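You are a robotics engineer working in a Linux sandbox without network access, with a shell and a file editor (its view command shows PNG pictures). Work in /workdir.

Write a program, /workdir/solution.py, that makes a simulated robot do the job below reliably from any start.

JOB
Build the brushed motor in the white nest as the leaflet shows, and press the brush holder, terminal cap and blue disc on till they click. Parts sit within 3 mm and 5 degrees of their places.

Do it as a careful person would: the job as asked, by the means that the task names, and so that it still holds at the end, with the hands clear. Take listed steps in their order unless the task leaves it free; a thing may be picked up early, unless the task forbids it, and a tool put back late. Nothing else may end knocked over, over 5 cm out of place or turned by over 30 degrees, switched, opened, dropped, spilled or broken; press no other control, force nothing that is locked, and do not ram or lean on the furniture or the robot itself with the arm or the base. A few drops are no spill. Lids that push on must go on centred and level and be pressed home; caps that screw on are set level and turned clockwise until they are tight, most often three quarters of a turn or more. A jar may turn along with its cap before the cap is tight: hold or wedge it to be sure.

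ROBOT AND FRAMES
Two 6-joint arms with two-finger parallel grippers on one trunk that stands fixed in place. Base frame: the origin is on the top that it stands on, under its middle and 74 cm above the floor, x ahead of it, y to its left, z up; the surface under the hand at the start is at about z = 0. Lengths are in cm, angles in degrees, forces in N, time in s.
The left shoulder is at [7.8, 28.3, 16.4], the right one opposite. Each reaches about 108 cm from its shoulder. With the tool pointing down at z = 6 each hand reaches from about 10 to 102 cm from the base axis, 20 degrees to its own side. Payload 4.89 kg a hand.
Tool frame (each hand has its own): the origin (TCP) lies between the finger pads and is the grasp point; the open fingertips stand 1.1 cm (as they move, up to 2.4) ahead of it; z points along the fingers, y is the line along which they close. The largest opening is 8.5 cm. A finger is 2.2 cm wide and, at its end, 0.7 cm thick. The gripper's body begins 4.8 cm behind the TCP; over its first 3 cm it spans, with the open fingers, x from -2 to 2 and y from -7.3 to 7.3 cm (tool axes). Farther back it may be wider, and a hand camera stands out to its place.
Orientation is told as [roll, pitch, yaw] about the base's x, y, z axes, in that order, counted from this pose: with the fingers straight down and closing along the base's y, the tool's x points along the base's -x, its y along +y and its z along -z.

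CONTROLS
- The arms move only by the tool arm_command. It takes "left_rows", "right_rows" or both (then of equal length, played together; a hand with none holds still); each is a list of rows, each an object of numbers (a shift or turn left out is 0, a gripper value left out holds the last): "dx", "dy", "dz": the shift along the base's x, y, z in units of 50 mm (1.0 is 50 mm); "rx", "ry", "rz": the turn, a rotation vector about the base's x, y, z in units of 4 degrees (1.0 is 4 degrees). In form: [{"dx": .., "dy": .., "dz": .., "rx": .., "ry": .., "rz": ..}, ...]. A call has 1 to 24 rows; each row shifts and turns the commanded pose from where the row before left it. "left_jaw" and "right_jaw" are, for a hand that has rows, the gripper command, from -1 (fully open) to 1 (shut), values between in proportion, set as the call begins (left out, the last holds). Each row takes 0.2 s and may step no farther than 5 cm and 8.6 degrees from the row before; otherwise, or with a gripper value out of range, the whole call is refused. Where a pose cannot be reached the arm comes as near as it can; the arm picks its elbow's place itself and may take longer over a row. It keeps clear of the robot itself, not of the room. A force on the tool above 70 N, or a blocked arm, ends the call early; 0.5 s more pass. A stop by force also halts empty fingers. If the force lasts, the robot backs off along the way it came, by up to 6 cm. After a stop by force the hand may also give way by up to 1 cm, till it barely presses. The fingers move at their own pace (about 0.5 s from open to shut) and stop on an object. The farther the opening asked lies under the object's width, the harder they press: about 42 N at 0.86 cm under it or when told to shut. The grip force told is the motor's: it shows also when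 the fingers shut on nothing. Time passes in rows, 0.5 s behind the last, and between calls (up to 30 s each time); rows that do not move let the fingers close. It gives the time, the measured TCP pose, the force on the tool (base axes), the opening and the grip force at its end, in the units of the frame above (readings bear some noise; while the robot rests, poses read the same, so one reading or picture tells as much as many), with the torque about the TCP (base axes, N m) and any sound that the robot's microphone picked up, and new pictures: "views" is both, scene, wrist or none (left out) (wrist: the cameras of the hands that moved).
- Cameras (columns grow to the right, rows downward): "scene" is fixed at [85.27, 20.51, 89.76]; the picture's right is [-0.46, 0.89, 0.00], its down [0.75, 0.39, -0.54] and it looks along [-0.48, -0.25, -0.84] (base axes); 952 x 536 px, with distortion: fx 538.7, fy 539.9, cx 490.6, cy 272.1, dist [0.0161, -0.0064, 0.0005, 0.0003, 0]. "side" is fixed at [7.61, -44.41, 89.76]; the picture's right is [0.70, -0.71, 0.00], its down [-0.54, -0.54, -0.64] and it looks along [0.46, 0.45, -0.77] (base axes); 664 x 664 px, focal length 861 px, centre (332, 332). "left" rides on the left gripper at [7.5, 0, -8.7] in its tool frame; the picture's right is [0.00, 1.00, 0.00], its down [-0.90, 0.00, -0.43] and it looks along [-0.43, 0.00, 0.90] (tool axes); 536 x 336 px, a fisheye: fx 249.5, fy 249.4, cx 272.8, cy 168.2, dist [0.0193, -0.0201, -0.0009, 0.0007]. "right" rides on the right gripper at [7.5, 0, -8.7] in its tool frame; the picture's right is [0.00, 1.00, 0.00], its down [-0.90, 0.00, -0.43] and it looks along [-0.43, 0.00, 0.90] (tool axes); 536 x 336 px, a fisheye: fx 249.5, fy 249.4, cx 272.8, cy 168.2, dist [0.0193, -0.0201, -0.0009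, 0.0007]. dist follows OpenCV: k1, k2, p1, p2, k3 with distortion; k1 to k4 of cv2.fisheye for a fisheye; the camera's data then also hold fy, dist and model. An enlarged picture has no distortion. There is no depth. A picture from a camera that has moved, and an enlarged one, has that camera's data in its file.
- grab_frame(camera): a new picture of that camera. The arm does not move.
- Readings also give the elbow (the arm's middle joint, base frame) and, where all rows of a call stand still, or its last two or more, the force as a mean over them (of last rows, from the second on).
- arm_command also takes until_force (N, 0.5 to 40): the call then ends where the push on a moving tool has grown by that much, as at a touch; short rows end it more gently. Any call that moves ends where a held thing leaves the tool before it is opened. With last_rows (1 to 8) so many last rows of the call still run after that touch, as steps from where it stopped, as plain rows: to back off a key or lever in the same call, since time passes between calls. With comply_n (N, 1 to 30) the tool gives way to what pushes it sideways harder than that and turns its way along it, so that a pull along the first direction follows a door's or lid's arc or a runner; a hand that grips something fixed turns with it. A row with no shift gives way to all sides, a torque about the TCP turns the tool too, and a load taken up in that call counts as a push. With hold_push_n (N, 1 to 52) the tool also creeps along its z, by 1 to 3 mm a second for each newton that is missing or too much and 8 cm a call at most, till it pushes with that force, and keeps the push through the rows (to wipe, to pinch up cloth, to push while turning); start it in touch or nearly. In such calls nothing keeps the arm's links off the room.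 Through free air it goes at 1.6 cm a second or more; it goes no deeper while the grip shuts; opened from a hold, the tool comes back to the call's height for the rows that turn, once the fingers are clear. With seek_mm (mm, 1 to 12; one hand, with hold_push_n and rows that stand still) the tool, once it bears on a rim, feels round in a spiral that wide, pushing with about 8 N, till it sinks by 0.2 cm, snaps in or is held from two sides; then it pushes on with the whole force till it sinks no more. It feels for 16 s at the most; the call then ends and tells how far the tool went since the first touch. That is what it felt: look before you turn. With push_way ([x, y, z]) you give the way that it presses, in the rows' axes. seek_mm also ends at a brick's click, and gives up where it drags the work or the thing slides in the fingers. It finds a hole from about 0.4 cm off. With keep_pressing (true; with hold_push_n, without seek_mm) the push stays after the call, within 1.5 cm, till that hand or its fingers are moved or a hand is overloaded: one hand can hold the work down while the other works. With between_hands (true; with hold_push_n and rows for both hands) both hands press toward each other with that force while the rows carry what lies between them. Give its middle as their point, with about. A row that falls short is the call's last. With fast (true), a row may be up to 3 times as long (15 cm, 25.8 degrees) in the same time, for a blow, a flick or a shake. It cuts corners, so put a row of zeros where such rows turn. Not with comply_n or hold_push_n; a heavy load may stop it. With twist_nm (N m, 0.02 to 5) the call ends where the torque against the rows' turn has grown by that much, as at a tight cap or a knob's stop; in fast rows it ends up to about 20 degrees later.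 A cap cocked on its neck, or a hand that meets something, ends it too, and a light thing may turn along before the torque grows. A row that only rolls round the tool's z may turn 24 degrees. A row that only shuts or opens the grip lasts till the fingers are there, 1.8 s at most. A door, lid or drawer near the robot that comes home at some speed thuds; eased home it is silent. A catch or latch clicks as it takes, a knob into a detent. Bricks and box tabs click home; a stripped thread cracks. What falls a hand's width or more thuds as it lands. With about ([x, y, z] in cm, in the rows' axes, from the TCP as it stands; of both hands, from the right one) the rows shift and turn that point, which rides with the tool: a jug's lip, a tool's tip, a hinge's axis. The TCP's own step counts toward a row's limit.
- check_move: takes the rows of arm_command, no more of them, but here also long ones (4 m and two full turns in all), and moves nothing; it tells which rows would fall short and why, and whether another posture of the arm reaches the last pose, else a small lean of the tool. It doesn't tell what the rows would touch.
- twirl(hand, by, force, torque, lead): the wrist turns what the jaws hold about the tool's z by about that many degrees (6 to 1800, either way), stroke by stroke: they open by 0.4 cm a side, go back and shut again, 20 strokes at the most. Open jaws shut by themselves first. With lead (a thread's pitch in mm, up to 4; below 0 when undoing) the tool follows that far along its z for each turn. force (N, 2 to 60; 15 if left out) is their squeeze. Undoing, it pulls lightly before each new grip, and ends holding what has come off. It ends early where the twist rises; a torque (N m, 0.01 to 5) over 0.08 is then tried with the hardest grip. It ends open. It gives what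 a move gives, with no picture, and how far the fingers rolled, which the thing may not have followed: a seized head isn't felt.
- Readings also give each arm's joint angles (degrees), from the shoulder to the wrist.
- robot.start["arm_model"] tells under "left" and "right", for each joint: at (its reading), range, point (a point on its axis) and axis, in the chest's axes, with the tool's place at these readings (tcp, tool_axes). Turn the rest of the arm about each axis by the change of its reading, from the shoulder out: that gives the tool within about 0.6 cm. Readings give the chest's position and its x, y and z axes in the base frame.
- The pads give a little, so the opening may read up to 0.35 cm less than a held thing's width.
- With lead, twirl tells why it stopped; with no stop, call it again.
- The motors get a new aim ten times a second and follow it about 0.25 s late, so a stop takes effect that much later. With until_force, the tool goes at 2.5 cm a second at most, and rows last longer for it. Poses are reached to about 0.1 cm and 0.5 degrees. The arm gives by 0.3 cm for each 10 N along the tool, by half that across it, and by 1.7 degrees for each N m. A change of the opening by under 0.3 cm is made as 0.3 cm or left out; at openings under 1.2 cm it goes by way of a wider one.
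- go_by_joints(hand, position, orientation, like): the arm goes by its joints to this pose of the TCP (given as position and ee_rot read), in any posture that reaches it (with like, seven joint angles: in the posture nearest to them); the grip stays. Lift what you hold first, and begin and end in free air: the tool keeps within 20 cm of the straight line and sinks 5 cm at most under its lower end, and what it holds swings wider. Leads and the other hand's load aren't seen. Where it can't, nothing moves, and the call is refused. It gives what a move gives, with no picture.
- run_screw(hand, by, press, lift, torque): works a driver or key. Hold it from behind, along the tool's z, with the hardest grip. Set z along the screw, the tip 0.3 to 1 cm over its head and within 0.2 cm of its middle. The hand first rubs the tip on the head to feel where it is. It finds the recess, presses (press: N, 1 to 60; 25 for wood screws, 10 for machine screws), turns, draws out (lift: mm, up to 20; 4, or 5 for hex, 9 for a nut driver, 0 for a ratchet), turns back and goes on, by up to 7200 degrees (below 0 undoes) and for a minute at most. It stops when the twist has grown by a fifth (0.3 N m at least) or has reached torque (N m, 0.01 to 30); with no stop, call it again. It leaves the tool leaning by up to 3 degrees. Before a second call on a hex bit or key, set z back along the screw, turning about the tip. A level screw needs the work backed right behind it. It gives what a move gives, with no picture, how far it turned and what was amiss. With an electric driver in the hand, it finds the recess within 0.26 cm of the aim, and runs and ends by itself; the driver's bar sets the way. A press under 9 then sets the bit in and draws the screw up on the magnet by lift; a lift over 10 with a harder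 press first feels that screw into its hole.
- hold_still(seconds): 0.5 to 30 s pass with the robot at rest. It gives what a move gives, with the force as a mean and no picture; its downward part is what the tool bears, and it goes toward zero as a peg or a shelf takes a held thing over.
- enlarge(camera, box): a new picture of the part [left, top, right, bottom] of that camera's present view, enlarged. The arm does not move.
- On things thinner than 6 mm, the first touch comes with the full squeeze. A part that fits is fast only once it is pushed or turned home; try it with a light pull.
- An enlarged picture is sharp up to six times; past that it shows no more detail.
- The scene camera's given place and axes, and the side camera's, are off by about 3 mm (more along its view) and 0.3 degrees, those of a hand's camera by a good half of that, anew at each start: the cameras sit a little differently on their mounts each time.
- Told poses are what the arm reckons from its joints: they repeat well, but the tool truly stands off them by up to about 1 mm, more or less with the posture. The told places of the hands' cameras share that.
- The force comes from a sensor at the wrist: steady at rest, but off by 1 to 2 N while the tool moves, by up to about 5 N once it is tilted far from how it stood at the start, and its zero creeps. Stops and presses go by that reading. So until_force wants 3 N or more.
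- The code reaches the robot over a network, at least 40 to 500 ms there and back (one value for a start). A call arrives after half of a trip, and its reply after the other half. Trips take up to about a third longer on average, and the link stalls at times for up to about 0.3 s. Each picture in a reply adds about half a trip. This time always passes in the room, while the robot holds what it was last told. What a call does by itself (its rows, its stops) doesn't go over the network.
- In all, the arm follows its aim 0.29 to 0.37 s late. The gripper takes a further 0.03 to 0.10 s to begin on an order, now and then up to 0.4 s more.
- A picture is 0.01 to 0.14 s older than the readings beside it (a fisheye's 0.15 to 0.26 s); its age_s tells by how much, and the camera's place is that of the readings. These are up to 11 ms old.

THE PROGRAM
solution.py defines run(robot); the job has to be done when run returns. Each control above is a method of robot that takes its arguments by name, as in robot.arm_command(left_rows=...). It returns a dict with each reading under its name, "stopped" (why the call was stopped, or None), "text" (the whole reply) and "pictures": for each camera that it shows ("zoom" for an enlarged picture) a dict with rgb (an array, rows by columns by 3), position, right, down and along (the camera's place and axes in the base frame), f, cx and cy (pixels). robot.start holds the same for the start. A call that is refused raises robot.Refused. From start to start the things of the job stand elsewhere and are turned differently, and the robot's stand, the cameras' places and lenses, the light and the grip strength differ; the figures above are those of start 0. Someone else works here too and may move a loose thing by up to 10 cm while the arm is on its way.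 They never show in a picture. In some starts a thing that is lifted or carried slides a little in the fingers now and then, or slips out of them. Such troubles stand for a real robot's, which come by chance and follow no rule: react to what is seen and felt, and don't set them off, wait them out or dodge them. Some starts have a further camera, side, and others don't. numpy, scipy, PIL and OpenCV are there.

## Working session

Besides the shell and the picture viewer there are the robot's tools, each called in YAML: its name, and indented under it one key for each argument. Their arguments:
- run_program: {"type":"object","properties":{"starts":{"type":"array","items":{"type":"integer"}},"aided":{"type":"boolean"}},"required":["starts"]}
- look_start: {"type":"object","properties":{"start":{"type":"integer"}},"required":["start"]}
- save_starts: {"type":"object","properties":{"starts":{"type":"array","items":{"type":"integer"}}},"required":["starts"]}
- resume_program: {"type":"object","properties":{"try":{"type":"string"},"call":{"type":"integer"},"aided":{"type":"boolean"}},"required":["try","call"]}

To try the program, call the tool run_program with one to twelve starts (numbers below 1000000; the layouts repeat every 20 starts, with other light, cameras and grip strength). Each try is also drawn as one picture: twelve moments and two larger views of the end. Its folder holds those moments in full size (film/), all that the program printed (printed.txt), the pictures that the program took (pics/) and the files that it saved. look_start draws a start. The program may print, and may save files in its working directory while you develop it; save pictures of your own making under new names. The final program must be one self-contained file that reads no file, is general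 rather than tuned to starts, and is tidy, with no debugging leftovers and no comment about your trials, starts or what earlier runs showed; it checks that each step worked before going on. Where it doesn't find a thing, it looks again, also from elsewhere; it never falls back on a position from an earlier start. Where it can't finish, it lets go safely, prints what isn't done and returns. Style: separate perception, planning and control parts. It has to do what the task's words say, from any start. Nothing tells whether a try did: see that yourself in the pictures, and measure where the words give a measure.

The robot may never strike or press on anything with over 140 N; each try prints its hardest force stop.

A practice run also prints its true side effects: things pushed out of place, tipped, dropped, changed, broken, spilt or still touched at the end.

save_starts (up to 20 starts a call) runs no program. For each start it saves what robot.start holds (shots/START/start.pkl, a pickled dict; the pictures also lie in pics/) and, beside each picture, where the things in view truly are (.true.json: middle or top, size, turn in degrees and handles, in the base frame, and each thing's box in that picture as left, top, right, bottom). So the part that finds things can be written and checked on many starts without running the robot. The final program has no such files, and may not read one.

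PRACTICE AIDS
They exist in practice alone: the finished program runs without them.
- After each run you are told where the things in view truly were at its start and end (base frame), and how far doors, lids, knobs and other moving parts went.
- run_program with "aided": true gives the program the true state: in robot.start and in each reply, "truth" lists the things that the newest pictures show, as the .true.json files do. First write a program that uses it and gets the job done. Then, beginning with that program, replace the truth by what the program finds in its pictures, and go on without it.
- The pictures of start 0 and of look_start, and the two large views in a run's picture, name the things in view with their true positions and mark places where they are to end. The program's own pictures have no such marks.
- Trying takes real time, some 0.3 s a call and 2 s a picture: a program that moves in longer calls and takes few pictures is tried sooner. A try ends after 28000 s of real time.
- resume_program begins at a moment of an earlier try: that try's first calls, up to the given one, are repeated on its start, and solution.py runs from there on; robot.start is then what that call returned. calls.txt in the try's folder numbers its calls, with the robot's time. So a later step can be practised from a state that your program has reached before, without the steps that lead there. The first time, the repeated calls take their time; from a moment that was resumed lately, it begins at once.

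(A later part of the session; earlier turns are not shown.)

```bash
cd /workdir && ls -la && cat build.sh && wc -l src/*.py good_017.py
```

```text
total 15040
drwxr-xr-x  7 agent agent     4096 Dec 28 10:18 .
drwxr-xr-x 22 root  root      4096 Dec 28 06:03 ..
-rwxr-xr-x  1 agent agent      230 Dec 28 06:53 build.sh
-rw-r--r--  1 agent agent     2465 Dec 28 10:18 dev_log.py
-rw-r--r--  1 agent agent      896 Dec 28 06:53 dev_survey.py
-rw-r--r--  1 agent agent     2258 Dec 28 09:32 dev_x.py
-rw-r--r--  1 agent agent     2959 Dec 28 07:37 dv.py
-rw-r--r--  1 agent agent      560 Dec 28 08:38 ed.py
-rw-r--r--  1 agent agent 15146622 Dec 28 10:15 fallen.pkl
-rw-r--r--  1 agent agent     1355 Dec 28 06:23 geo.py
-rw-r--r--  1 agent agent     1765 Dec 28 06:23 geo2.py
-rw-r--r--  1 agent agent     1422 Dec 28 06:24 geo3.py
-rw-r--r--  1 agent agent    62012 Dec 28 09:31 good_017.py
-rw-r--r--  1 agent agent     3315 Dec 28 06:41 lib0.py
-rw-r--r--  1 agent agent      656 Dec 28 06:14 mont.py
drwxr-xr-x  2 agent agent     4096 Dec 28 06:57 pics
drwxr-xr-x 49 agent agent     4096 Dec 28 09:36 runs
drwxr-xr-x 22 agent agent     4096 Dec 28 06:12 shots
-rw-r--r--  1 agent agent      315 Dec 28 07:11 show.py
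-rw-r--r--  1 agent agent    64272 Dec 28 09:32 solution.py
drwxr-xr-x  2 agent agent     4096 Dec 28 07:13 src
drwxr-xr-x  3 agent agent     4096 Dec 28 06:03 start0
-rw-r--r--  1 agent agent      925 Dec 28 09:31 summ.py
-rw-r--r--  1 agent agent      847 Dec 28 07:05 t.py
-rw-r--r--  1 agent agent      375 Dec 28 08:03 t2.py
-rw-r--r--  1 agent agent      986 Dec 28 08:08 t3.py
-rw-r--r--  1 agent agent      523 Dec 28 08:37 t4.py
-rw-r--r--  1 agent agent      856 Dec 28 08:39 t5.py
-rw-r--r--  1 agent agent      567 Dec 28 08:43 t6.py
-rw-r--r--  1 agent agent      521 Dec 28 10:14 t7.py
-rw-r--r--  1 agent agent     1326 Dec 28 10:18 t8.py
-rw-r--r--  1 agent agent     2389 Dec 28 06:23 vis0.py
#!/bin/bash
cd /workdir; python3 - "$@" <<'P'
import sys,glob
s='\n\n'.join(open(f).read().rstrip('\n')+'\n' for f in sorted(glob.glob('src/p*.py'))+sys.argv[1:])
open('solution.py','w').write(s)
compile(s,'solution.py','exec')
P
   294 src/p1_model.py
   456 src/p2_perception.py
   176 src/p3_planning.py
   156 src/p4_control.py
   317 src/p5_job.py
  1349 good_017.py
  2748 total
```

```bash
cd /workdir && cat src/p1_model.py
```

```text
"""Builds the brushed motor M42 in its nest, in the order of the leaflet.

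Lengths are in cm, angles in degrees and forces in N; places are in the base frame.
The file has five parts: model, perception, planning, control and the job itself.
"""
import math
from dataclasses import dataclass, field
from functools import cached_property

import cv2
import numpy as np
from scipy import ndimage
from scipy.optimize import least_squares
from scipy.spatial.transform import Rotation

# ======================================================================================
# Model: frames, the robot's measures and the parts' measures
# ======================================================================================

UP = np.array([0.0, 0.0, 1.0])
FINGERS_DOWN = np.diag([-1.0, 1.0, -1.0])
SIDES = {"left": 1, "right": -1}
FULL_OPENING = 8.5
FINGER_HALF_WIDTH = 1.1
WRIST_OFFSET = 13.3  # how far the tool stands beside the plane in which an arm folds


def turn(vector):
    """The rotation matrix of a rotation vector in degrees."""
    return Rotation.from_rotvec(np.radians(vector)).as_matrix()


def turn_between(start, end):
    """The rotation vector that takes one set of axes to another."""
    return np.degrees(Rotation.from_matrix(end @ start.T).as_rotvec())


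def swing_onto(start, end):
    """The shortest rotation that takes one unit vector to another."""
    normal = np.cross(start, end)
    sine = np.linalg.norm(normal)
    if sine < 1e-9:
        return np.eye(3) if start @ end > 0 else turn([180, 0, 0])
    return turn(normal / sine * math.degrees(math.atan2(sine, start @ end)))


def unit(vector):
    return vector / np.linalg.norm(vector, axis=-1, keepdims=True)


def apart(a, b):
    """The level distance between two poses."""
    return np.linalg.norm((a.p - b.p)[:2])


def wrap(angle, period=360.0):
    return (angle + period / 2) % period - period / 2


def heading(angle):
    return np.array([math.cos(math.radians(angle)), math.sin(math.radians(angle)), 0.0])


def bearing(vector):
    return math.degrees(math.atan2(vector[1], vector[0]))


def tool_axes(yaw, pitch=0.0):
    """The tool pointing down, leaning by pitch about its closing line and turned by yaw."""
    return turn([0, 0, yaw]) @ turn([0, pitch, 0]) @ FINGERS_DOWN


def tip_reach(opening):
    """How far the fingertips stand ahead of the TCP; they swing on 5.7 cm links."""
    return math.sqrt(5.715 ** 2 - (opening / 2 - 0.5) ** 2) - 3.26


@dataclass
class Pose:
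    """A place and three axes (the matrix's columns)."""
    p: np.ndarray
    R: np.ndarray = field(default_factory=lambda: np.eye(3))

    def __post_init__(self):
        self.p = np.array(self.p, float)

    def __matmul__(self, other):
        return Pose(self.p + self.R @ other.p, self.R @ other.R)

    def inverse(self):
        return Pose(-self.R.T @ self.p, self.R.T)

    def to_outer(self, points):
        return np.asarray(points) @ self.R.T + self.p

    def to_inner(self, points):
        return (np.asarray(points) - self.p) @ self.R

    def shifted(self, shift):
        return Pose(self.p + shift, self.R)

    def at_height(self, z):
        return Pose([self.p[0], self.p[1], z], self.R)

    def toward(self, other, share):
        return Pose(self.p + share * (other.p - self.p),
                    turn(share * turn_between(self.R, other.R)) @ self.R)

    def turned(self, vector, about=None):
        about = self.p if about is None else about
        return Pose(about + turn(vector) @ (self.p - about), turn(vector) @ self.R)

    @property
    def yaw(self):
        """The turn about the vertical, read from the y axis."""
        return bearing(self.R[:, 1]) - 90

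    @property
    def tilt(self):
        """The angle between the z axis and the vertical."""
        return math.degrees(math.acos(np.clip(self.R[2, 2], -1, 1)))

    @property
    def upright(self):
        return self.tilt < 5


def finger_boxes(opening):
    """Boxes around both fingers in the tool's frame, as pairs of opposite corners."""
    gap, tip = opening / 2, tip_reach(opening)
    boxes = np.array([[[-1.1, gap, tip - 3.8], [1.1, gap + 0.75, tip]],
                      [[-1.1, gap + 0.7, tip - 3.8], [1.1, gap + 1.5, tip - 1.0]],
                      [[-1.5, gap + 0.7, tip - 3.8], [1.5, gap + 2.4, tip - 2.6]],
                      [[-2.0, gap + 0.1, -7.8], [2.0, gap + 3.1, tip - 3.8]]])
    return np.concatenate([boxes, np.sort(boxes * [1, -1, 1], axis=1)])


PALM_BOXES = np.array([[[-2.0, -4.5, -7.8], [2.0, 4.5, -4.8]],
                       [[-4.0, -5.0, -22.0], [4.0, 5.0, -7.8]],
                       [[4.0, -2.5, -13.0], [10.0, 2.5, -7.2]]])  # the last is the camera


@dataclass(frozen=True, eq=False)
class Part:
    """A round thing; heights count from its foot."""
    name: str
    tubes: tuple  # its solid: inner radius, outer radius, bottom, top
    rings: tuple = ()  # its sharp edges: radius, height
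    plate: tuple = None  # half length, half width and height of a plate under it
    colours: tuple = ()  # seen from above: colour, inner radius, outer radius, height, least share
    marks: tuple = None  # what tells its turn: colour, two radii, height, first angle, number
    rest: float = 0.0  # height of its foot where it waits on the bench
    seat: float = 0.0  # height of its foot in the finished motor
    entry: float = 0.0  # height of its foot when it meets the motor
    caught: float = 0.0  # once it is less than this over its seat, it has found its way in
    clicks: bool = False
    grip: tuple = None  # its width where it is taken, and the height at which the fingertips end
    press: tuple = None  # the opening and the height at which the fingertips bear on its top
    falls: tuple = ()  # the tilts at which it comes to rest after a fall
    fallen_colours: tuple = ()
    fallen_grip: tuple = None  # its width where it is taken then, and the height of that place

    @property
    def height(self):
        return max(tube[3] for tube in self.tubes)

    @property
    def radius(self):
        return max(tube[1] for tube in self.tubes)

    @cached_property
    def hull(self):
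        """Points on the outer rims of its solid."""
        return np.array([outer * heading(angle) + height * UP for _, outer, bottom, top in self.tubes
                         for height in (bottom, top) for angle in range(0, 360, 30)])

    @cached_property
    def edges(self):
        """Points along the sharp edges, and the edges' directions there."""
        points, directions = [], []
        for radius, height in self.rings:
            angles = np.linspace(0, 2 * np.pi, 30 + int(25 * radius), endpoint=False)
            outward = np.stack([np.cos(angles), np.sin(angles), 0 * angles], axis=1)
            points.append(radius * outward + height * UP)
            directions.append(np.cross(UP, outward))
        for chamfer in ([0.14, 0.14, 0], [0, 0, 0.14]) if self.plate else ():
            for outward in map(heading, (0, 90, 180, 270)):
                along = np.cross(UP, outward)
                side = outward + np.linspace(-0.9, 0.9, 20)[:, None] * along + UP
                points.append(side * np.subtract(self.plate, chamfer))
                directions.append(np.tile(along, (20, 1)))
        return np.concatenate(points), np.concatenate(directions)

    def flanks(self, eye):
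        """Points along the lines where its round sides end for the eye, and their directions."""
        points = []
        for _, outer, bottom, top in self.tubes:
            spread = math.degrees(math.acos(min(outer / np.hypot(*eye[:2]), 1)))
            points += [outer * heading(bearing(eye) + side * spread) + height * UP
                       for side in (-1, 1) for height in np.arange(bottom + 0.1, top, 0.14)]
        return np.array(points), np.tile(UP, (len(points), 1))

    def distance(self, points):
        """How far points are from the part, its hollows filled; below zero inside."""
        radius, height = np.hypot(points[..., 0], points[..., 1]), points[..., 2]
        gaps = [np.max([radius - outer, height - top, bottom - 0.5 - height], axis=0)
                for _, outer, bottom, top in self.tubes]
        if self.plate:
            gaps.append((abs(points) - self.plate).max(axis=-1))
        return np.min(gaps, axis=0)

    def contains(self, points):
        radius, height = np.hypot(points[..., 0], points[..., 1]), points[..., 2]
        return np.any([(radius >= inner) & (radius < outer) & (height > bottom) & (height < top)
                       for inner, outer, bottom, top in self.tubes], axis=0)

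    def misturn(self, pose, seat):
        """By how much it has to be turned to lie as in its seat."""
        return wrap(seat.yaw - pose.yaw, 360 / self.marks[-1]) if self.marks else 0.0

    def middle(self, pose):
        """The point about which it is searched for and taken when it has fallen."""
        return pose.to_outer(self.fallen_grip[1] * UP)

    def tipped(self, place, yaw, tilt):
        """Its pose on the bench, tipped by tilt toward yaw, with its middle over the place."""
        pose = Pose(place, turn(yaw * UP) @ turn([0, tilt, 0])) @ Pose(-self.fallen_grip[1] * UP)
        return pose.shifted(-pose.to_outer(self.hull)[:, 2].min() * UP)


NEST = Part(
    "nest", tubes=((0, 3.0, 0, 3.2), (2.15, 3.0, 3.2, 4.32)),
    rings=((3.0, 4.4), (2.21, 4.4), (2.13, 4.32), (0.6, 3.2)), plate=(5.2, 4.2, 1.0),
    colours=(("white", 2.3, 2.9, 4.4, 0.95), ("grey", 3.1, 3.9, 1.0, 0.85),
             ("dark", 0, 0.45, 3.2, 0.5), ("green", 6.7, 7.5, 1.0, 0.4)))
STAND = Part("rotor stand", tubes=((0, 1.4, 0, 3.1), (0, 3.5, 0, 0.5)))
CAN = Part(
    "can", tubes=((1.95, 2.1, 0, 6.0), (0, 2.1, 0, 0.3)),
    rings=((2.1, 6.0), (2.0, 6.0), (1.955, 5.94), (2.1, 0.06)),
    colours=(("metal", 0, 1.8, 6.0, 0.9), ("grey", 1.9, 2.1, 6.0, 0.6),
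             ("green", 2.3, 2.6, 6.0, 0.8)),
    seat=3.2, entry=4.4, caught=0.7, grip=(4.2, 3.6), press=(3.2, 6.0),
    falls=(15, 90, 180), fallen_grip=(4.2, 3.0),
    fallen_colours=(("grey", 0, 2.0, 2.5, 0.9), ("green", 3.8, 4.6, 2.5, 0.5)))
SLEEVE = Part(
    "flux sleeve", tubes=((2.13, 2.35, 0, 3.2),),
    rings=((2.35, 3.2), (2.19, 3.2), (2.13, 3.1), (2.35, 0)),
    colours=(("yellow", 2.15, 2.35, 3.2, 0.6), ("dark", 0, 1.9, 3.2, 0.5)),
    seat=4.4, entry=9.2, caught=4.0, grip=(4.7, 0.7), press=(4.45, 3.2),
    falls=(15, 90), fallen_grip=(4.7, 1.6),
    fallen_colours=(("yellow", 0, 2.4, 2.5, 0.3), ("green", 3.2, 4.0, 2.5, 0.5)))
MAGNET = Part(
    "magnet ring", tubes=((1.47, 1.91, 0, 3.5), (1.57, 1.81, 3.5, 3.6)),
    rings=((1.91, 3.5), (1.81, 3.6), (1.57, 3.6), (1.47, 3.5), (1.91, 0.1), (1.47, 0.1)),
    colours=(("black", 1.5, 1.85, 3.6, 0.8), ("dark", 0, 1.3, 3.6, 0.9),
             ("green", 2.1, 2.5, 3.6, 0.4)),
    seat=4.2, entry=9.2, caught=4.2, grip=(3.82, 2.5), press=(1.5, 3.6),
    falls=(15, 90), fallen_grip=(3.82, 1.8),
    fallen_colours=(("black", 0, 1.9, 2.0, 0.9), ("green", 2.9, 3.6, 2.0, 0.5)))
ROTOR = Part(
    "rotor", tubes=((0, 0.25, 0, 11.4), (0, 1.4, 3.25, 5.9), (0, 0.58, 5.9, 8.4)),
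    rings=((0.59, 8.38), (0.5, 8.52), (0.18, 11.42), (0.25, 11.33), (1.4, 5.9), (1.4, 3.23)),
    colours=(("copper", 0.5, 1.1, 6.2, 0.45), ("copper", 0.3, 0.55, 8.5, 0.6),
             ("grey", 1.6, 2.3, -0.1, 0.55)),
    rest=0.6, seat=1.5, entry=9.2, caught=1.4, grip=(1.2, 7.9), press=(0, 11.4),
    falls=(90,), fallen_grip=(1.2, 7.9), fallen_colours=(("copper", 0, 0.8, 1.5, 0.7),))
BRUSH_HOLDER = Part(
    "brush holder", tubes=((1.8, 2.1, 0.4, 1.5), (0.73, 1.93, 0, 0.65)),
    rings=((2.1, 1.5), (1.8, 1.43), (0.72, 0.65), (2.1, 0.4)),
    colours=(("white", 1.8, 2.05, 1.5, 0.9), ("yellow", 0.7, 1.6, 1.3, 0.08),
             ("green", 2.4, 2.8, 1.5, 0.5)),
    marks=("orange", 1.0, 1.6, 1.0, 90, 2),
    seat=8.8, entry=12.9, caught=0.28, clicks=True, grip=(4.2, 0.55), press=(3.0, 1.5),
    falls=(18, 90, 162, 180), fallen_grip=(4.2, 0.9),
    fallen_colours=(("white", 0, 2.0, 1.5, 0.6), ("green", 2.5, 3.2, 1.5, 0.6)))
CAP = Part(
    "terminal cap", tubes=((0.265, 2.1, 0.2, 0.97), (0.265, 0.7, 0, 1.3), (0.265, 1.78, 0, 0.2)),
    rings=((2.1, 0.95), (0.7, 1.3), (0.265, 1.3), (2.1, 0.2)),
    colours=(("black", 0.9, 1.9, 1.0, 0.85), ("yellow", 0.3, 0.65, 1.3, 0.7),
             ("green", 2.4, 2.8, 1.0, 0.5)),
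    marks=("yellow", 1.3, 2.1, 1.4, 0, 2),
    seat=10.1, entry=12.9, caught=0.28, clicks=True, grip=(4.2, 0.38), press=(1.8, 0.97),
    falls=(18, 90, 164, 180), fallen_grip=(4.2, 0.6),
    fallen_colours=(("black", 0, 2.0, 1.2, 0.5), ("green", 2.5, 3.2, 1.2, 0.6)))
DISC = Part(
    "blue disc", tubes=((0, 1.45, 0, 0.21), (0, 0.6, 0, 1.25)),
    rings=((1.45, 0.21), (1.45, 0), (0.96, 0.21), (0.6, 1.24), (0.54, 1.3), (0.6, 0.21)),
    colours=(("blue", 0, 0.9, 0.5, 0.9), ("white", 1.0, 1.35, 0.22, 0.15),
             ("green", 1.8, 2.2, 0.22, 0.5)),
    marks=("white", 1.05, 1.3, 0.22, 0, 20),
    seat=11.9, entry=12.9, caught=0.6, clicks=True, grip=(1.2, 0.4), press=(0, 1.3),
    falls=(25, 128, 180), fallen_grip=(2.9, 0.1),
    fallen_colours=(("blue", 0, 1.4, 1.2, 0.7), ("green", 1.9, 2.5, 1.2, 0.5)))
LEAFLET_ORDER = (CAN, SLEEVE, MAGNET, ROTOR, BRUSH_HOLDER, CAP, DISC)
```

```bash
cd /workdir && cat src/p2_perception.py
```

```text
# ======================================================================================
# Perception: colours find the parts, their round edges measure them
# ======================================================================================

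CELL = 0.15  # the grid on which parts are searched for


def camera_pose(shot):
    u, _, vt = np.linalg.svd(np.array([shot["right"], shot["down"], shot["along"]], float).T)
    return Pose(shot["position"], u @ vt)


def lens_pixels(lens, tangents):
    """Where directions fall in a hand camera's plain picture."""
    radius = np.linalg.norm(tangents, axis=-1, keepdims=True) + 1e-9
    if lens.get("model") == "fisheye":
        angle = np.arctan(radius)
        bent = angle * (1 + sum(k * angle ** (2 * i + 2) for i, k in enumerate(lens["dist"])))
        tangents = tangents * bent / radius
    return np.array([lens["cx"], lens["cy"]]) + lens["f"] * tangents


def sample(image, pixels):
    """The image's values at the pixels, and zero outside it."""
    grid = pixels.astype(np.float32).reshape(-1, pixels.shape[-2], 2)
    values = cv2.remap(image, grid[..., 0], grid[..., 1], cv2.INTER_LINEAR)
    return values.reshape(pixels.shape[:-1] + image.shape[2:])


def ramp(value, zero, one):
    return np.clip((value - zero) / (one - zero), 0, 1)


def colour_maps(rgb):
    """How much each pixel has of each named colour; brightness counts from the bench's."""
    logs = np.log(cv2.GaussianBlur(rgb.astype(np.float32), (0, 0), 0.7) + 4)
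    red, blue = logs[..., 0] - logs[..., 1], logs[..., 2] - logs[..., 1]
    green = ramp(red, -0.2, -0.35) * ramp(blue, 0.05, -0.1)
    bench = logs[..., 1][green > 0.9]
    light = logs[..., 1] - np.median(bench if bench.size > 2000 else logs[..., 1])
    grey = ramp(abs(red), 0.35, 0.2) * ramp(abs(blue + 0.05), 0.45, 0.3)
    return {"green": green * ramp(light, -1.4, -1.0), "grey": grey,
            "metal": ramp(red, -0.25, -0.1) * ramp(blue, 0.3, 0.15),
            "white": grey * ramp(light, -0.1, 0.15), "black": grey * ramp(light, 0.2, -0.1),
            "dark": ramp(light, -0.2, -0.6), "blue": ramp(blue, 0.15, 0.4),
            "yellow": ramp(blue, -0.3, -0.5) * ramp(red, -0.3, -0.1) * ramp(red, 0.6, 0.45),
            "copper": ramp(blue, -0.2, -0.4) * ramp(red, 0.2, 0.4),
            "orange": ramp(blue, -0.2, -0.4) * ramp(red, 0.48, 0.62)}


class View:
    """An enlarged picture from a hand camera, with the hand as it stood."""

    def __init__(self, shot, mount_error, hand, opening):
        self.rgb, self.focus = shot["rgb"], shot["f"]
        self.centre = np.array([shot["cx"], shot["cy"]])
        self.told_camera = camera_pose(shot)
        self.camera = self.told_camera @ mount_error
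        self.hand, self.opening = hand, opening

    @cached_property
    def colours(self):
        return colour_maps(self.rgb)

    @cached_property
    def gradients(self):
        """The products of the colour gradients: xx, xy and yy."""
        image = cv2.GaussianBlur(np.sqrt(self.rgb.astype(np.float32) / 255 + 0.01), (0, 0), 1.2)
        dy, dx = np.gradient(image, axis=(0, 1))
        return np.dstack([(a * b).sum(axis=2) for a, b in ((dx, dx), (dx, dy), (dy, dy))])

    def project(self, points):
        """The pixels of points in the camera's frame."""
        return self.centre + self.focus * points[..., :2] / np.maximum(points[..., 2:], 0.1)

    def pixels(self, points):
        return self.project(self.camera.to_inner(points))

    def contrast(self, pixels, normals):
        """How much faster the colour changes across a line than along it."""
        xx, xy, yy = np.moveaxis(sample(self.gradients, pixels), -1, 0)
        across = normals[..., 0] ** 2 * xx + 2 * normals.prod(axis=-1) * xy + normals[..., 1] ** 2 * yy
        return np.maximum(np.sqrt(abs(across)) - np.sqrt(abs(xx + yy - across)), 0)

    def sees(self, points, bodies):
        """Which points lie in the picture, hidden neither by the fingers nor by the bodies."""
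        pixels = self.pixels(points)
        seen = np.all((pixels > 3) & (pixels < np.array(self.rgb.shape[1::-1]) - 4), axis=-1)
        rays = unit(self.camera.p - points)
        for part, pose in bodies:
            spots = points[:, None] + np.arange(0.15, 13, 0.15)[:, None] * rays[:, None]
            seen &= ~part.contains(pose.to_inner(spots)).any(axis=1)
        start, way = self.hand.to_inner(points), rays @ self.hand.R + 1e-9
        for corners in finger_boxes(self.opening) + [[-0.1], [0.1]]:
            crossings = (corners[:, None] - start) / way
            enters, leaves = crossings.min(axis=0).max(axis=1), crossings.max(axis=0).min(axis=1)
            seen &= leaves < np.maximum(enters, 0)
        return seen


class Outline:
    """The edges of a part that one view shows, to be laid onto the picture."""

    def __init__(self, view, part, pose, others=()):
        points, directions = part.edges
        eye = pose.to_inner(view.camera.p)
        if not pose.upright and np.hypot(*eye[:2]) > 0.8 * abs(eye[2]):
            points, directions = map(np.vstack, zip(part.edges, part.flanks(eye)))
        seen = view.sees(pose.to_outer(points), [(part, pose), *others])
        self.view, self.points, self.directions = view, points[seen], directions[seen]
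        self.found = np.zeros(len(self.points), bool)

    def lay(self, pose, shifts=np.zeros(3)):
        """The edges' pixels and normals, for a pose and shifts in the camera's frame."""
        points = pose.to_outer(self.points)
        along = (self.view.project(points + 0.01 * self.directions @ pose.R.T)
                 - self.view.project(points))
        normals = along[:, ::-1] * [1, -1] / (np.linalg.norm(along, axis=1, keepdims=True) + 1e-9)
        return self.view.project(points + shifts[..., None, :]), normals

    def scores(self, pose, shifts):
        """How well the edges lie on the picture's, for each shift of the pose."""
        camera = self.view.camera
        contrast = self.view.contrast(*self.lay(camera.inverse() @ pose, shifts @ camera.R))
        return (contrast / (contrast + 0.01)).sum(axis=1) / max(len(self.points), 40)

    def best_of(self, poses, shifts):
        """Of all poses with all shifts, the one that lies best on the picture's edges."""
        scores = [self.scores(pose, shifts) for pose in poses]
        i, j = np.unravel_index(np.argmax(scores), (len(poses), len(shifts)))
        return poses[i].shifted(shifts[j])

    def snap(self, pose, reach):
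        """Pairs each edge point with a strong and near edge within reach pixels."""
        pixels, self.normals = self.lay(pose)
        steps = np.arange(-reach, reach + 0.1, 0.25)
        normals = self.normals[:, None]
        contrast = self.view.contrast(pixels[:, None] + steps[:, None] * normals, normals)
        contrast = ndimage.gaussian_filter1d(contrast, 2, axis=1, mode="nearest")
        middle, steps = contrast[:, 1:-1], steps[1:-1]
        peaks = (middle >= contrast[:, :-2]) & (middle > contrast[:, 2:]) & (middle > 0.004)
        weights = peaks * np.sqrt(middle) * np.exp(-(steps / reach) ** 2)
        self.found = peaks.any(axis=1)
        self.targets = pixels + steps[weights.argmax(axis=1), None] * self.normals

    def misses(self, pose):
        gaps = self.view.project(pose.to_outer(self.points)) - self.targets
        return (gaps * self.normals).sum(axis=1)[self.found]

    def support(self, pose):
        """The share of the edge points that have an edge of the picture at their place."""
        near = max(1.0, 0.02 * self.view.focus / pose.p[2])
        return np.sum(abs(self.misses(pose)) < near) / max(len(self.points), 40)


def fit_outlines(outlines, poses_of, spread, reaches=(4, 3, 2.5), blur=3.0):
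    """Finds the values, about spread in size, for which poses_of lays the outlines best.

    Neighbouring edge points err together, so each counts as being off by blur pixels.
    Before each round the edges are paired anew within its reach, unless that is zero.
    """
    def misses(values, tolerance):
        gaps = np.concatenate([o.misses(pose) for o, pose in zip(outlines, poses_of(values))])
        softened = np.sign(gaps) * tolerance * np.sqrt(np.log1p((gaps / tolerance) ** 2))
        return np.concatenate([softened / blur, values / spread])

    values = np.zeros(len(spread))
    for reach in reaches:
        if reach:
            for outline, pose in zip(outlines, poses_of(values)):
                outline.snap(pose, reach)
        values = least_squares(misses, values, x_scale=spread, args=(reach / 3 or 20,)).x
    return values, np.mean([o.support(pose) for o, pose in zip(outlines, poses_of(values))])


def grid(reach, step, *directions):
    """Shifts that cover a line or a square."""
    steps = np.arange(-math.ceil(reach / step), math.ceil(reach / step) + 1) * step
    return np.stack(np.meshgrid(*[steps] * len(directions)), -1).reshape(
        -1, len(directions)) @ np.array(directions, float)


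def measure_standing(view, part, guess, reach, others=()):
    """The pose of an upright part within reach of the guess, and its edges' support."""
    outline = Outline(view, part, guess, others)
    if len(outline.points) < 20:
        return guess, 0.0
    step = max(2.5 * np.linalg.norm(guess.p - view.camera.p) / view.focus, reach / 30)
    start = outline.best_of([guess], grid(reach, min(step, 0.1), heading(0), heading(90)))
    if part.plate:
        start = outline.best_of([start.turned(yaw * UP) for yaw in np.arange(-90, 90, 0.6)],
                                np.zeros((1, 3)))
    outline = Outline(view, part, start, others)
    if len(outline.points) < 20:
        return guess, 0.0

    def pose_of(values):
        return start.shifted([values[0], values[1], 0]).turned(values[2] * UP)

    values, support = fit_outlines([outline], lambda v: [view.camera.inverse() @ pose_of(v)],
                                   np.array([1.0, 1.0, 5.0 if part.plate else 1e-3]))
    return pose_of(values), support


def measure_fallen(view, part, guesses, reach):
    """The pose of a part that has tipped over, near one of the guesses, and its edges' support."""
    shifts, starts = grid(reach, max(0.08, reach / 9), heading(0), heading(90)), []
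    for guess in guesses:
        outline = Outline(view, part, guess)
        if len(outline.points) >= 20:
            scores = outline.scores(guess, shifts)
            starts.append((scores.max(), guess.shifted(shifts[scores.argmax()])))

    def refine(start):
        def pose_of(values):
            rotation = values[3] * UP + values[4] * start.R[:, 1]
            return start.turned(rotation, part.middle(start)).shifted(values[:3])

        values, support = fit_outlines(
            [Outline(view, part, start)], lambda v: [view.camera.inverse() @ pose_of(v)],
            np.array([1.0, 1.0, 0.15, 10.0, 3.0]), reaches=(6, 4, 2.5))
        return pose_of(values), support

    starts.sort(key=lambda start: -start[0])
    return max((refine(start) for _, start in starts[:6]), key=lambda fit: fit[1],
               default=(guesses[0], 0.0))


def fallen_guesses(part, place, tilts, yaw=0.0, spread=180.0):
    """Poses in which the part may lie at the place, tipped toward about yaw."""
    step = min(10, 25 / part.fallen_grip[1])
    return [part.tipped(place, yaw + turned, tilt) for tilt in tilts
            for turned in (np.arange(-spread, spread, step * (1 if 45 < tilt < 135 else 3))
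                           if tilt < 175 else [0])]


def measure_held(view, part, held):
    """The pose of a part in the tool's frame, from near held, and its edges' support."""
    foot = Pose(-part.rings[0][1] * UP)

    def refine(start):
        top = start @ foot.inverse()

        def pose_of(values):
            return top.shifted(view.hand.R @ values[:3]).turned(view.hand.R @ values[3:]) @ foot

        values, support = fit_outlines(
            [Outline(view, part, start)], lambda v: [view.camera.inverse() @ pose_of(v)],
            np.array([0.3, 0.2, 0.3, 0.7, 2.0, 1e-3]))
        return pose_of(values), support

    pose = view.hand @ held
    outline, top = Outline(view, part, pose), pose @ foot.inverse()
    near = refine(outline.best_of([pose], grid(0.3, 0.03, heading(0), heading(90))))
    # Between the pads the part can only slide in their plane and swing about the closing line.
    closing, ray = view.hand.R[:, 1], unit(top.p - view.camera.p)
    slides = grid(1.2, 0.03, unit(np.cross(ray, closing)))[:, None] + grid(1.2, 0.2, ray)
    slid = outline.best_of([top.turned(pitch * closing) @ foot for pitch in range(-20, 21, 2)],
                           slides.reshape(-1, 3))
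    far = refine(slid)
    pose, support = far if far[1] > near[1] + 0.05 else near
    return view.hand.inverse() @ pose, support


def measure_on_motor(view, part, seat, others, heights):
    """The pose of a part near the motor's axis at one of the heights, and its edges' support."""
    fits = []
    for height in heights:
        start = seat.shifted(height * UP)
        outline = Outline(view, part, start, others)
        if len(outline.points) < 20:
            continue
        shifts = grid(0.12, 0.04, heading(0), heading(90))[:, None] + grid(0.15, 0.05, UP)
        start = outline.best_of([start], shifts.reshape(-1, 3))
        values, support = fit_outlines([outline], lambda v: [view.camera.inverse() @ start.shifted(v)],
                                       np.array([0.1, 0.1, 0.2]))
        fits.append((start.shifted(values), support))
    return max(fits, key=lambda fit: fit[1], default=(seat, 0.0))


def measure_turn(view, part, pose):
    """The pose, turned about its axis onto the nearest of the part's marks."""
    if not part.marks:
        return pose
    colour, inner, outer, height, first, number = part.marks
    angles = np.arange(0, 360, 0.5)
    points = np.linspace(inner, outer, 12)[:, None, None] * np.array([*map(heading, first + angles)])
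    amount = sample(view.colours[colour], view.pixels(pose.to_outer(points + height * UP))).mean(0)
    period = 360 / number
    rough = np.angle(amount @ np.exp(2j * np.pi * angles / period), deg=True) / number
    # Each mark counts the same, so that the sides that the camera sees of them cancel.
    offsets = wrap(angles - rough, period)
    marks = np.round((angles - rough) / period).astype(int) % number
    amount = amount * (abs(offsets) < 40)
    weights, moments = np.bincount(marks, amount), np.bincount(marks, amount * offsets)
    seen = weights > 0.1 * weights.max()
    if seen.sum() < 2:
        return None
    return pose @ Pose([0, 0, 0], turn((rough + np.mean(moments[seen] / weights[seen])) * UP))


def calibrate(views, nest, built):
    """How a camera sits on its mount and where the nest stands, from views all round it."""
    outlines = []
    for view in views:
        pose, support = measure_standing(view, NEST, nest, 1.0, motor_bodies(nest, built))
        if support > 0.2:
            outlines.append(Outline(view, NEST, pose, motor_bodies(pose, built)))
            outlines[-1].snap(view.camera.inverse() @ pose, 4)
    if len(outlines) < 3:
        return None

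    def unknowns(values):
        return (Pose(values[:3], turn(values[3:6])),
                nest.shifted([values[6], values[7], 0]).turned(values[8:]))

    def poses_of(values):
        error, pose = unknowns(values)
        return [(outline.view.told_camera @ error).inverse() @ pose for outline in outlines]

    spread = np.array([0.2, 0.2, 0.25, 0.2, 0.2, 0.2, 1.0, 1.0, 0.1, 0.1, 5.0])
    values, support = fit_outlines(outlines, poses_of, spread, reaches=(0, 4, 3), blur=5.0)
    return unknowns(values) if support > 0.5 else None


def motor_bodies(nest, built):
    return [(part, nest @ Pose(part.seat * UP)) for part in built]


def ring_kernel(inner, outer):
    """A mean over a ring, on the search grid."""
    cells = math.ceil(outer / CELL) + 1
    radius = CELL * np.hypot(*np.mgrid[-cells:cells + 1, -cells:cells + 1])
    kernel = ramp(radius, outer + CELL / 2, outer - CELL / 2)
    if inner:
        kernel *= ramp(radius, inner - CELL / 2, inner + CELL / 2)
    return (kernel / kernel.sum()).astype(np.float32)


def likeness(view, colours, middle, reach):
    """Places on a grid around the middle, and how well the rings of colour match there."""
    rim = math.ceil(max(colour[2] for colour in colours) / CELL) + 1
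    steps = CELL * np.arange(-round(reach / CELL) - rim, round(reach / CELL) + rim + 1)
    places = np.stack(np.meshgrid(middle[0] + steps, middle[1] + steps, [middle[2]]), -1)[:, :, 0]
    match, shares = 1.0, 0.0
    for colour, inner, outer, height, least in colours:
        plane = sample(view.colours[colour], view.pixels(places + height * UP))
        share = cv2.filter2D(plane, -1, ring_kernel(inner, outer))
        match, shares = match * np.clip(share / least, 0, 1), shares + share / len(colours)
    return places[rim:-rim, rim:-rim], (match * (0.9 + 0.1 * shares))[rim:-rim, rim:-rim]


def likely_places(view, colours, height):
    """The places in a wide view where the rings of colour match, best first, and how well."""
    places, match = likeness(view, colours, view.camera.at_height(height).p, 0.75 * view.camera.p[2])
    peaks = np.argwhere((match == ndimage.maximum_filter(match, 21)) & (match > 0.3))
    return sorted(((places[i, j], match[i, j]) for i, j in peaks), key=lambda peak: -peak[1])


def shows_top(view, part, pose):
    """How well the colours on the part's upper face match, where a pose puts that face."""
    match, around = 1.0, np.array([*map(heading, range(0, 360, 5))])
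    for colour, inner, outer, height, least in part.colours[:2]:
        points = np.linspace(inner, outer, 8)[:, None, None] * around + height * UP
        share = sample(view.colours[colour], view.pixels(pose.to_outer(points))).mean()
        match *= min(share / least, 1)
    return match


@dataclass
class Sighting:
    part: Part
    pose: Pose
    score: float
    camera: np.ndarray

    def falls_on(self, part, pose):
        """Whether what was seen may just as well be a piece of the other part."""
        spot = (self.pose.p + self.part.colours[0][3] * UP if self.pose.upright
                else self.part.middle(self.pose))
        ray = unit(self.camera - spot)
        spots = spot + np.arange(-spot[2] / ray[2], 12, 0.3)[:, None] * ray
        return part.distance(pose.to_inner(spots)).min() < 0


def search(view, part):
    """The places in a wide view that look like the upright part."""
    sightings = []
    for place, match in likely_places(view, part.colours, part.rest)[:8]:
        guess = Pose(place, turn([0, 0, 90]))
        if view.sees(guess.to_outer(part.edges[0]), ()).mean() > 0.9:
            pose, support = measure_standing(view, part, guess, 0.6)
            sightings.append(Sighting(part, pose, match * support, view.camera.p))
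    return sightings


def search_fallen(view, part, others):
    """The places in a wide view, off the other things, that look like the part tipped over."""
    sightings = []
    for place, match in likely_places(view, part.fallen_colours, 0):
        guesses = fallen_guesses(part, place, part.falls)
        rough = Sighting(part, guesses[-1], match, view.camera.p)
        if (len(sightings) < 4 and not any(rough.falls_on(*other) for other in others)
                and view.sees(place + part.radius * grid(1, 1, heading(0), heading(90)), ()).all()):
            pose, support = measure_fallen(view, part, guesses, 1.2)
            sightings.append(Sighting(part, pose, match * support, view.camera.p))
    return sightings


class Scene:
    """What the pictures so far tell of the bench."""
    SEARCH_ORDER = (NEST, DISC, ROTOR, CAP, BRUSH_HOLDER, SLEEVE, MAGNET, CAN)  # plainest first
    CORNER, SIZE = np.array([-30.0, -80.0]), (140, 160)  # of the bench's map, in cells of 1 cm

    def __init__(self):
        self.sightings, self.fixtures, self.built = [], {}, []
        self.bare = np.zeros(self.SIZE, bool)

    def take_in(self, view):
        cells = np.dstack([*(np.indices(self.SIZE) + self.CORNER[:, None, None]), np.zeros(self.SIZE)])
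        self.bare |= sample(view.colours["green"], view.pixels(cells)) > 0.7
        for part in self.SEARCH_ORDER:
            if part in self.built or part in self.fixtures:
                continue
            fresh = search(view, part)
            for old in self.sightings:
                if (old.part is part and all(apart(old.pose, new.pose) > 1.5 for new in fresh)
                        and view.sees(old.pose.to_outer(1.5 * part.edges[0]), ()).all()):
                    old.score *= 0.3
            self.sightings += fresh

    def doubt(self, part, pose):
        """Notes that the part is not at that place."""
        for old in self.sightings:
            if old.part is part and apart(old.pose, pose) < 1.5:
                old.score *= 0.05

    def confirm(self, part, pose):
        """Notes a place that a close view has shown."""
        self.sightings = [old for old in self.sightings if old.part is not part]
        self.sightings.append(Sighting(part, pose, 0.8, pose.p + 30 * UP))

    def places(self, least_score=0.15):
        """The likeliest pose of each thing; no two are given the same spot of a picture."""
        places = dict(self.fixtures)
        if NEST in places:
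            places.update(motor_bodies(places[NEST], self.built))
        for part in self.SEARCH_ORDER:
            free = [seen for seen in self.sightings
                    if seen.part is part and part not in places and seen.score > least_score
                    and not any(seen.falls_on(*other) for other in places.items())]
            if free:
                places[part] = max(free, key=lambda seen: seen.score).pose
            if part is ROTOR and free:
                places.setdefault(STAND, places[ROTOR].at_height(0))
        return places
```

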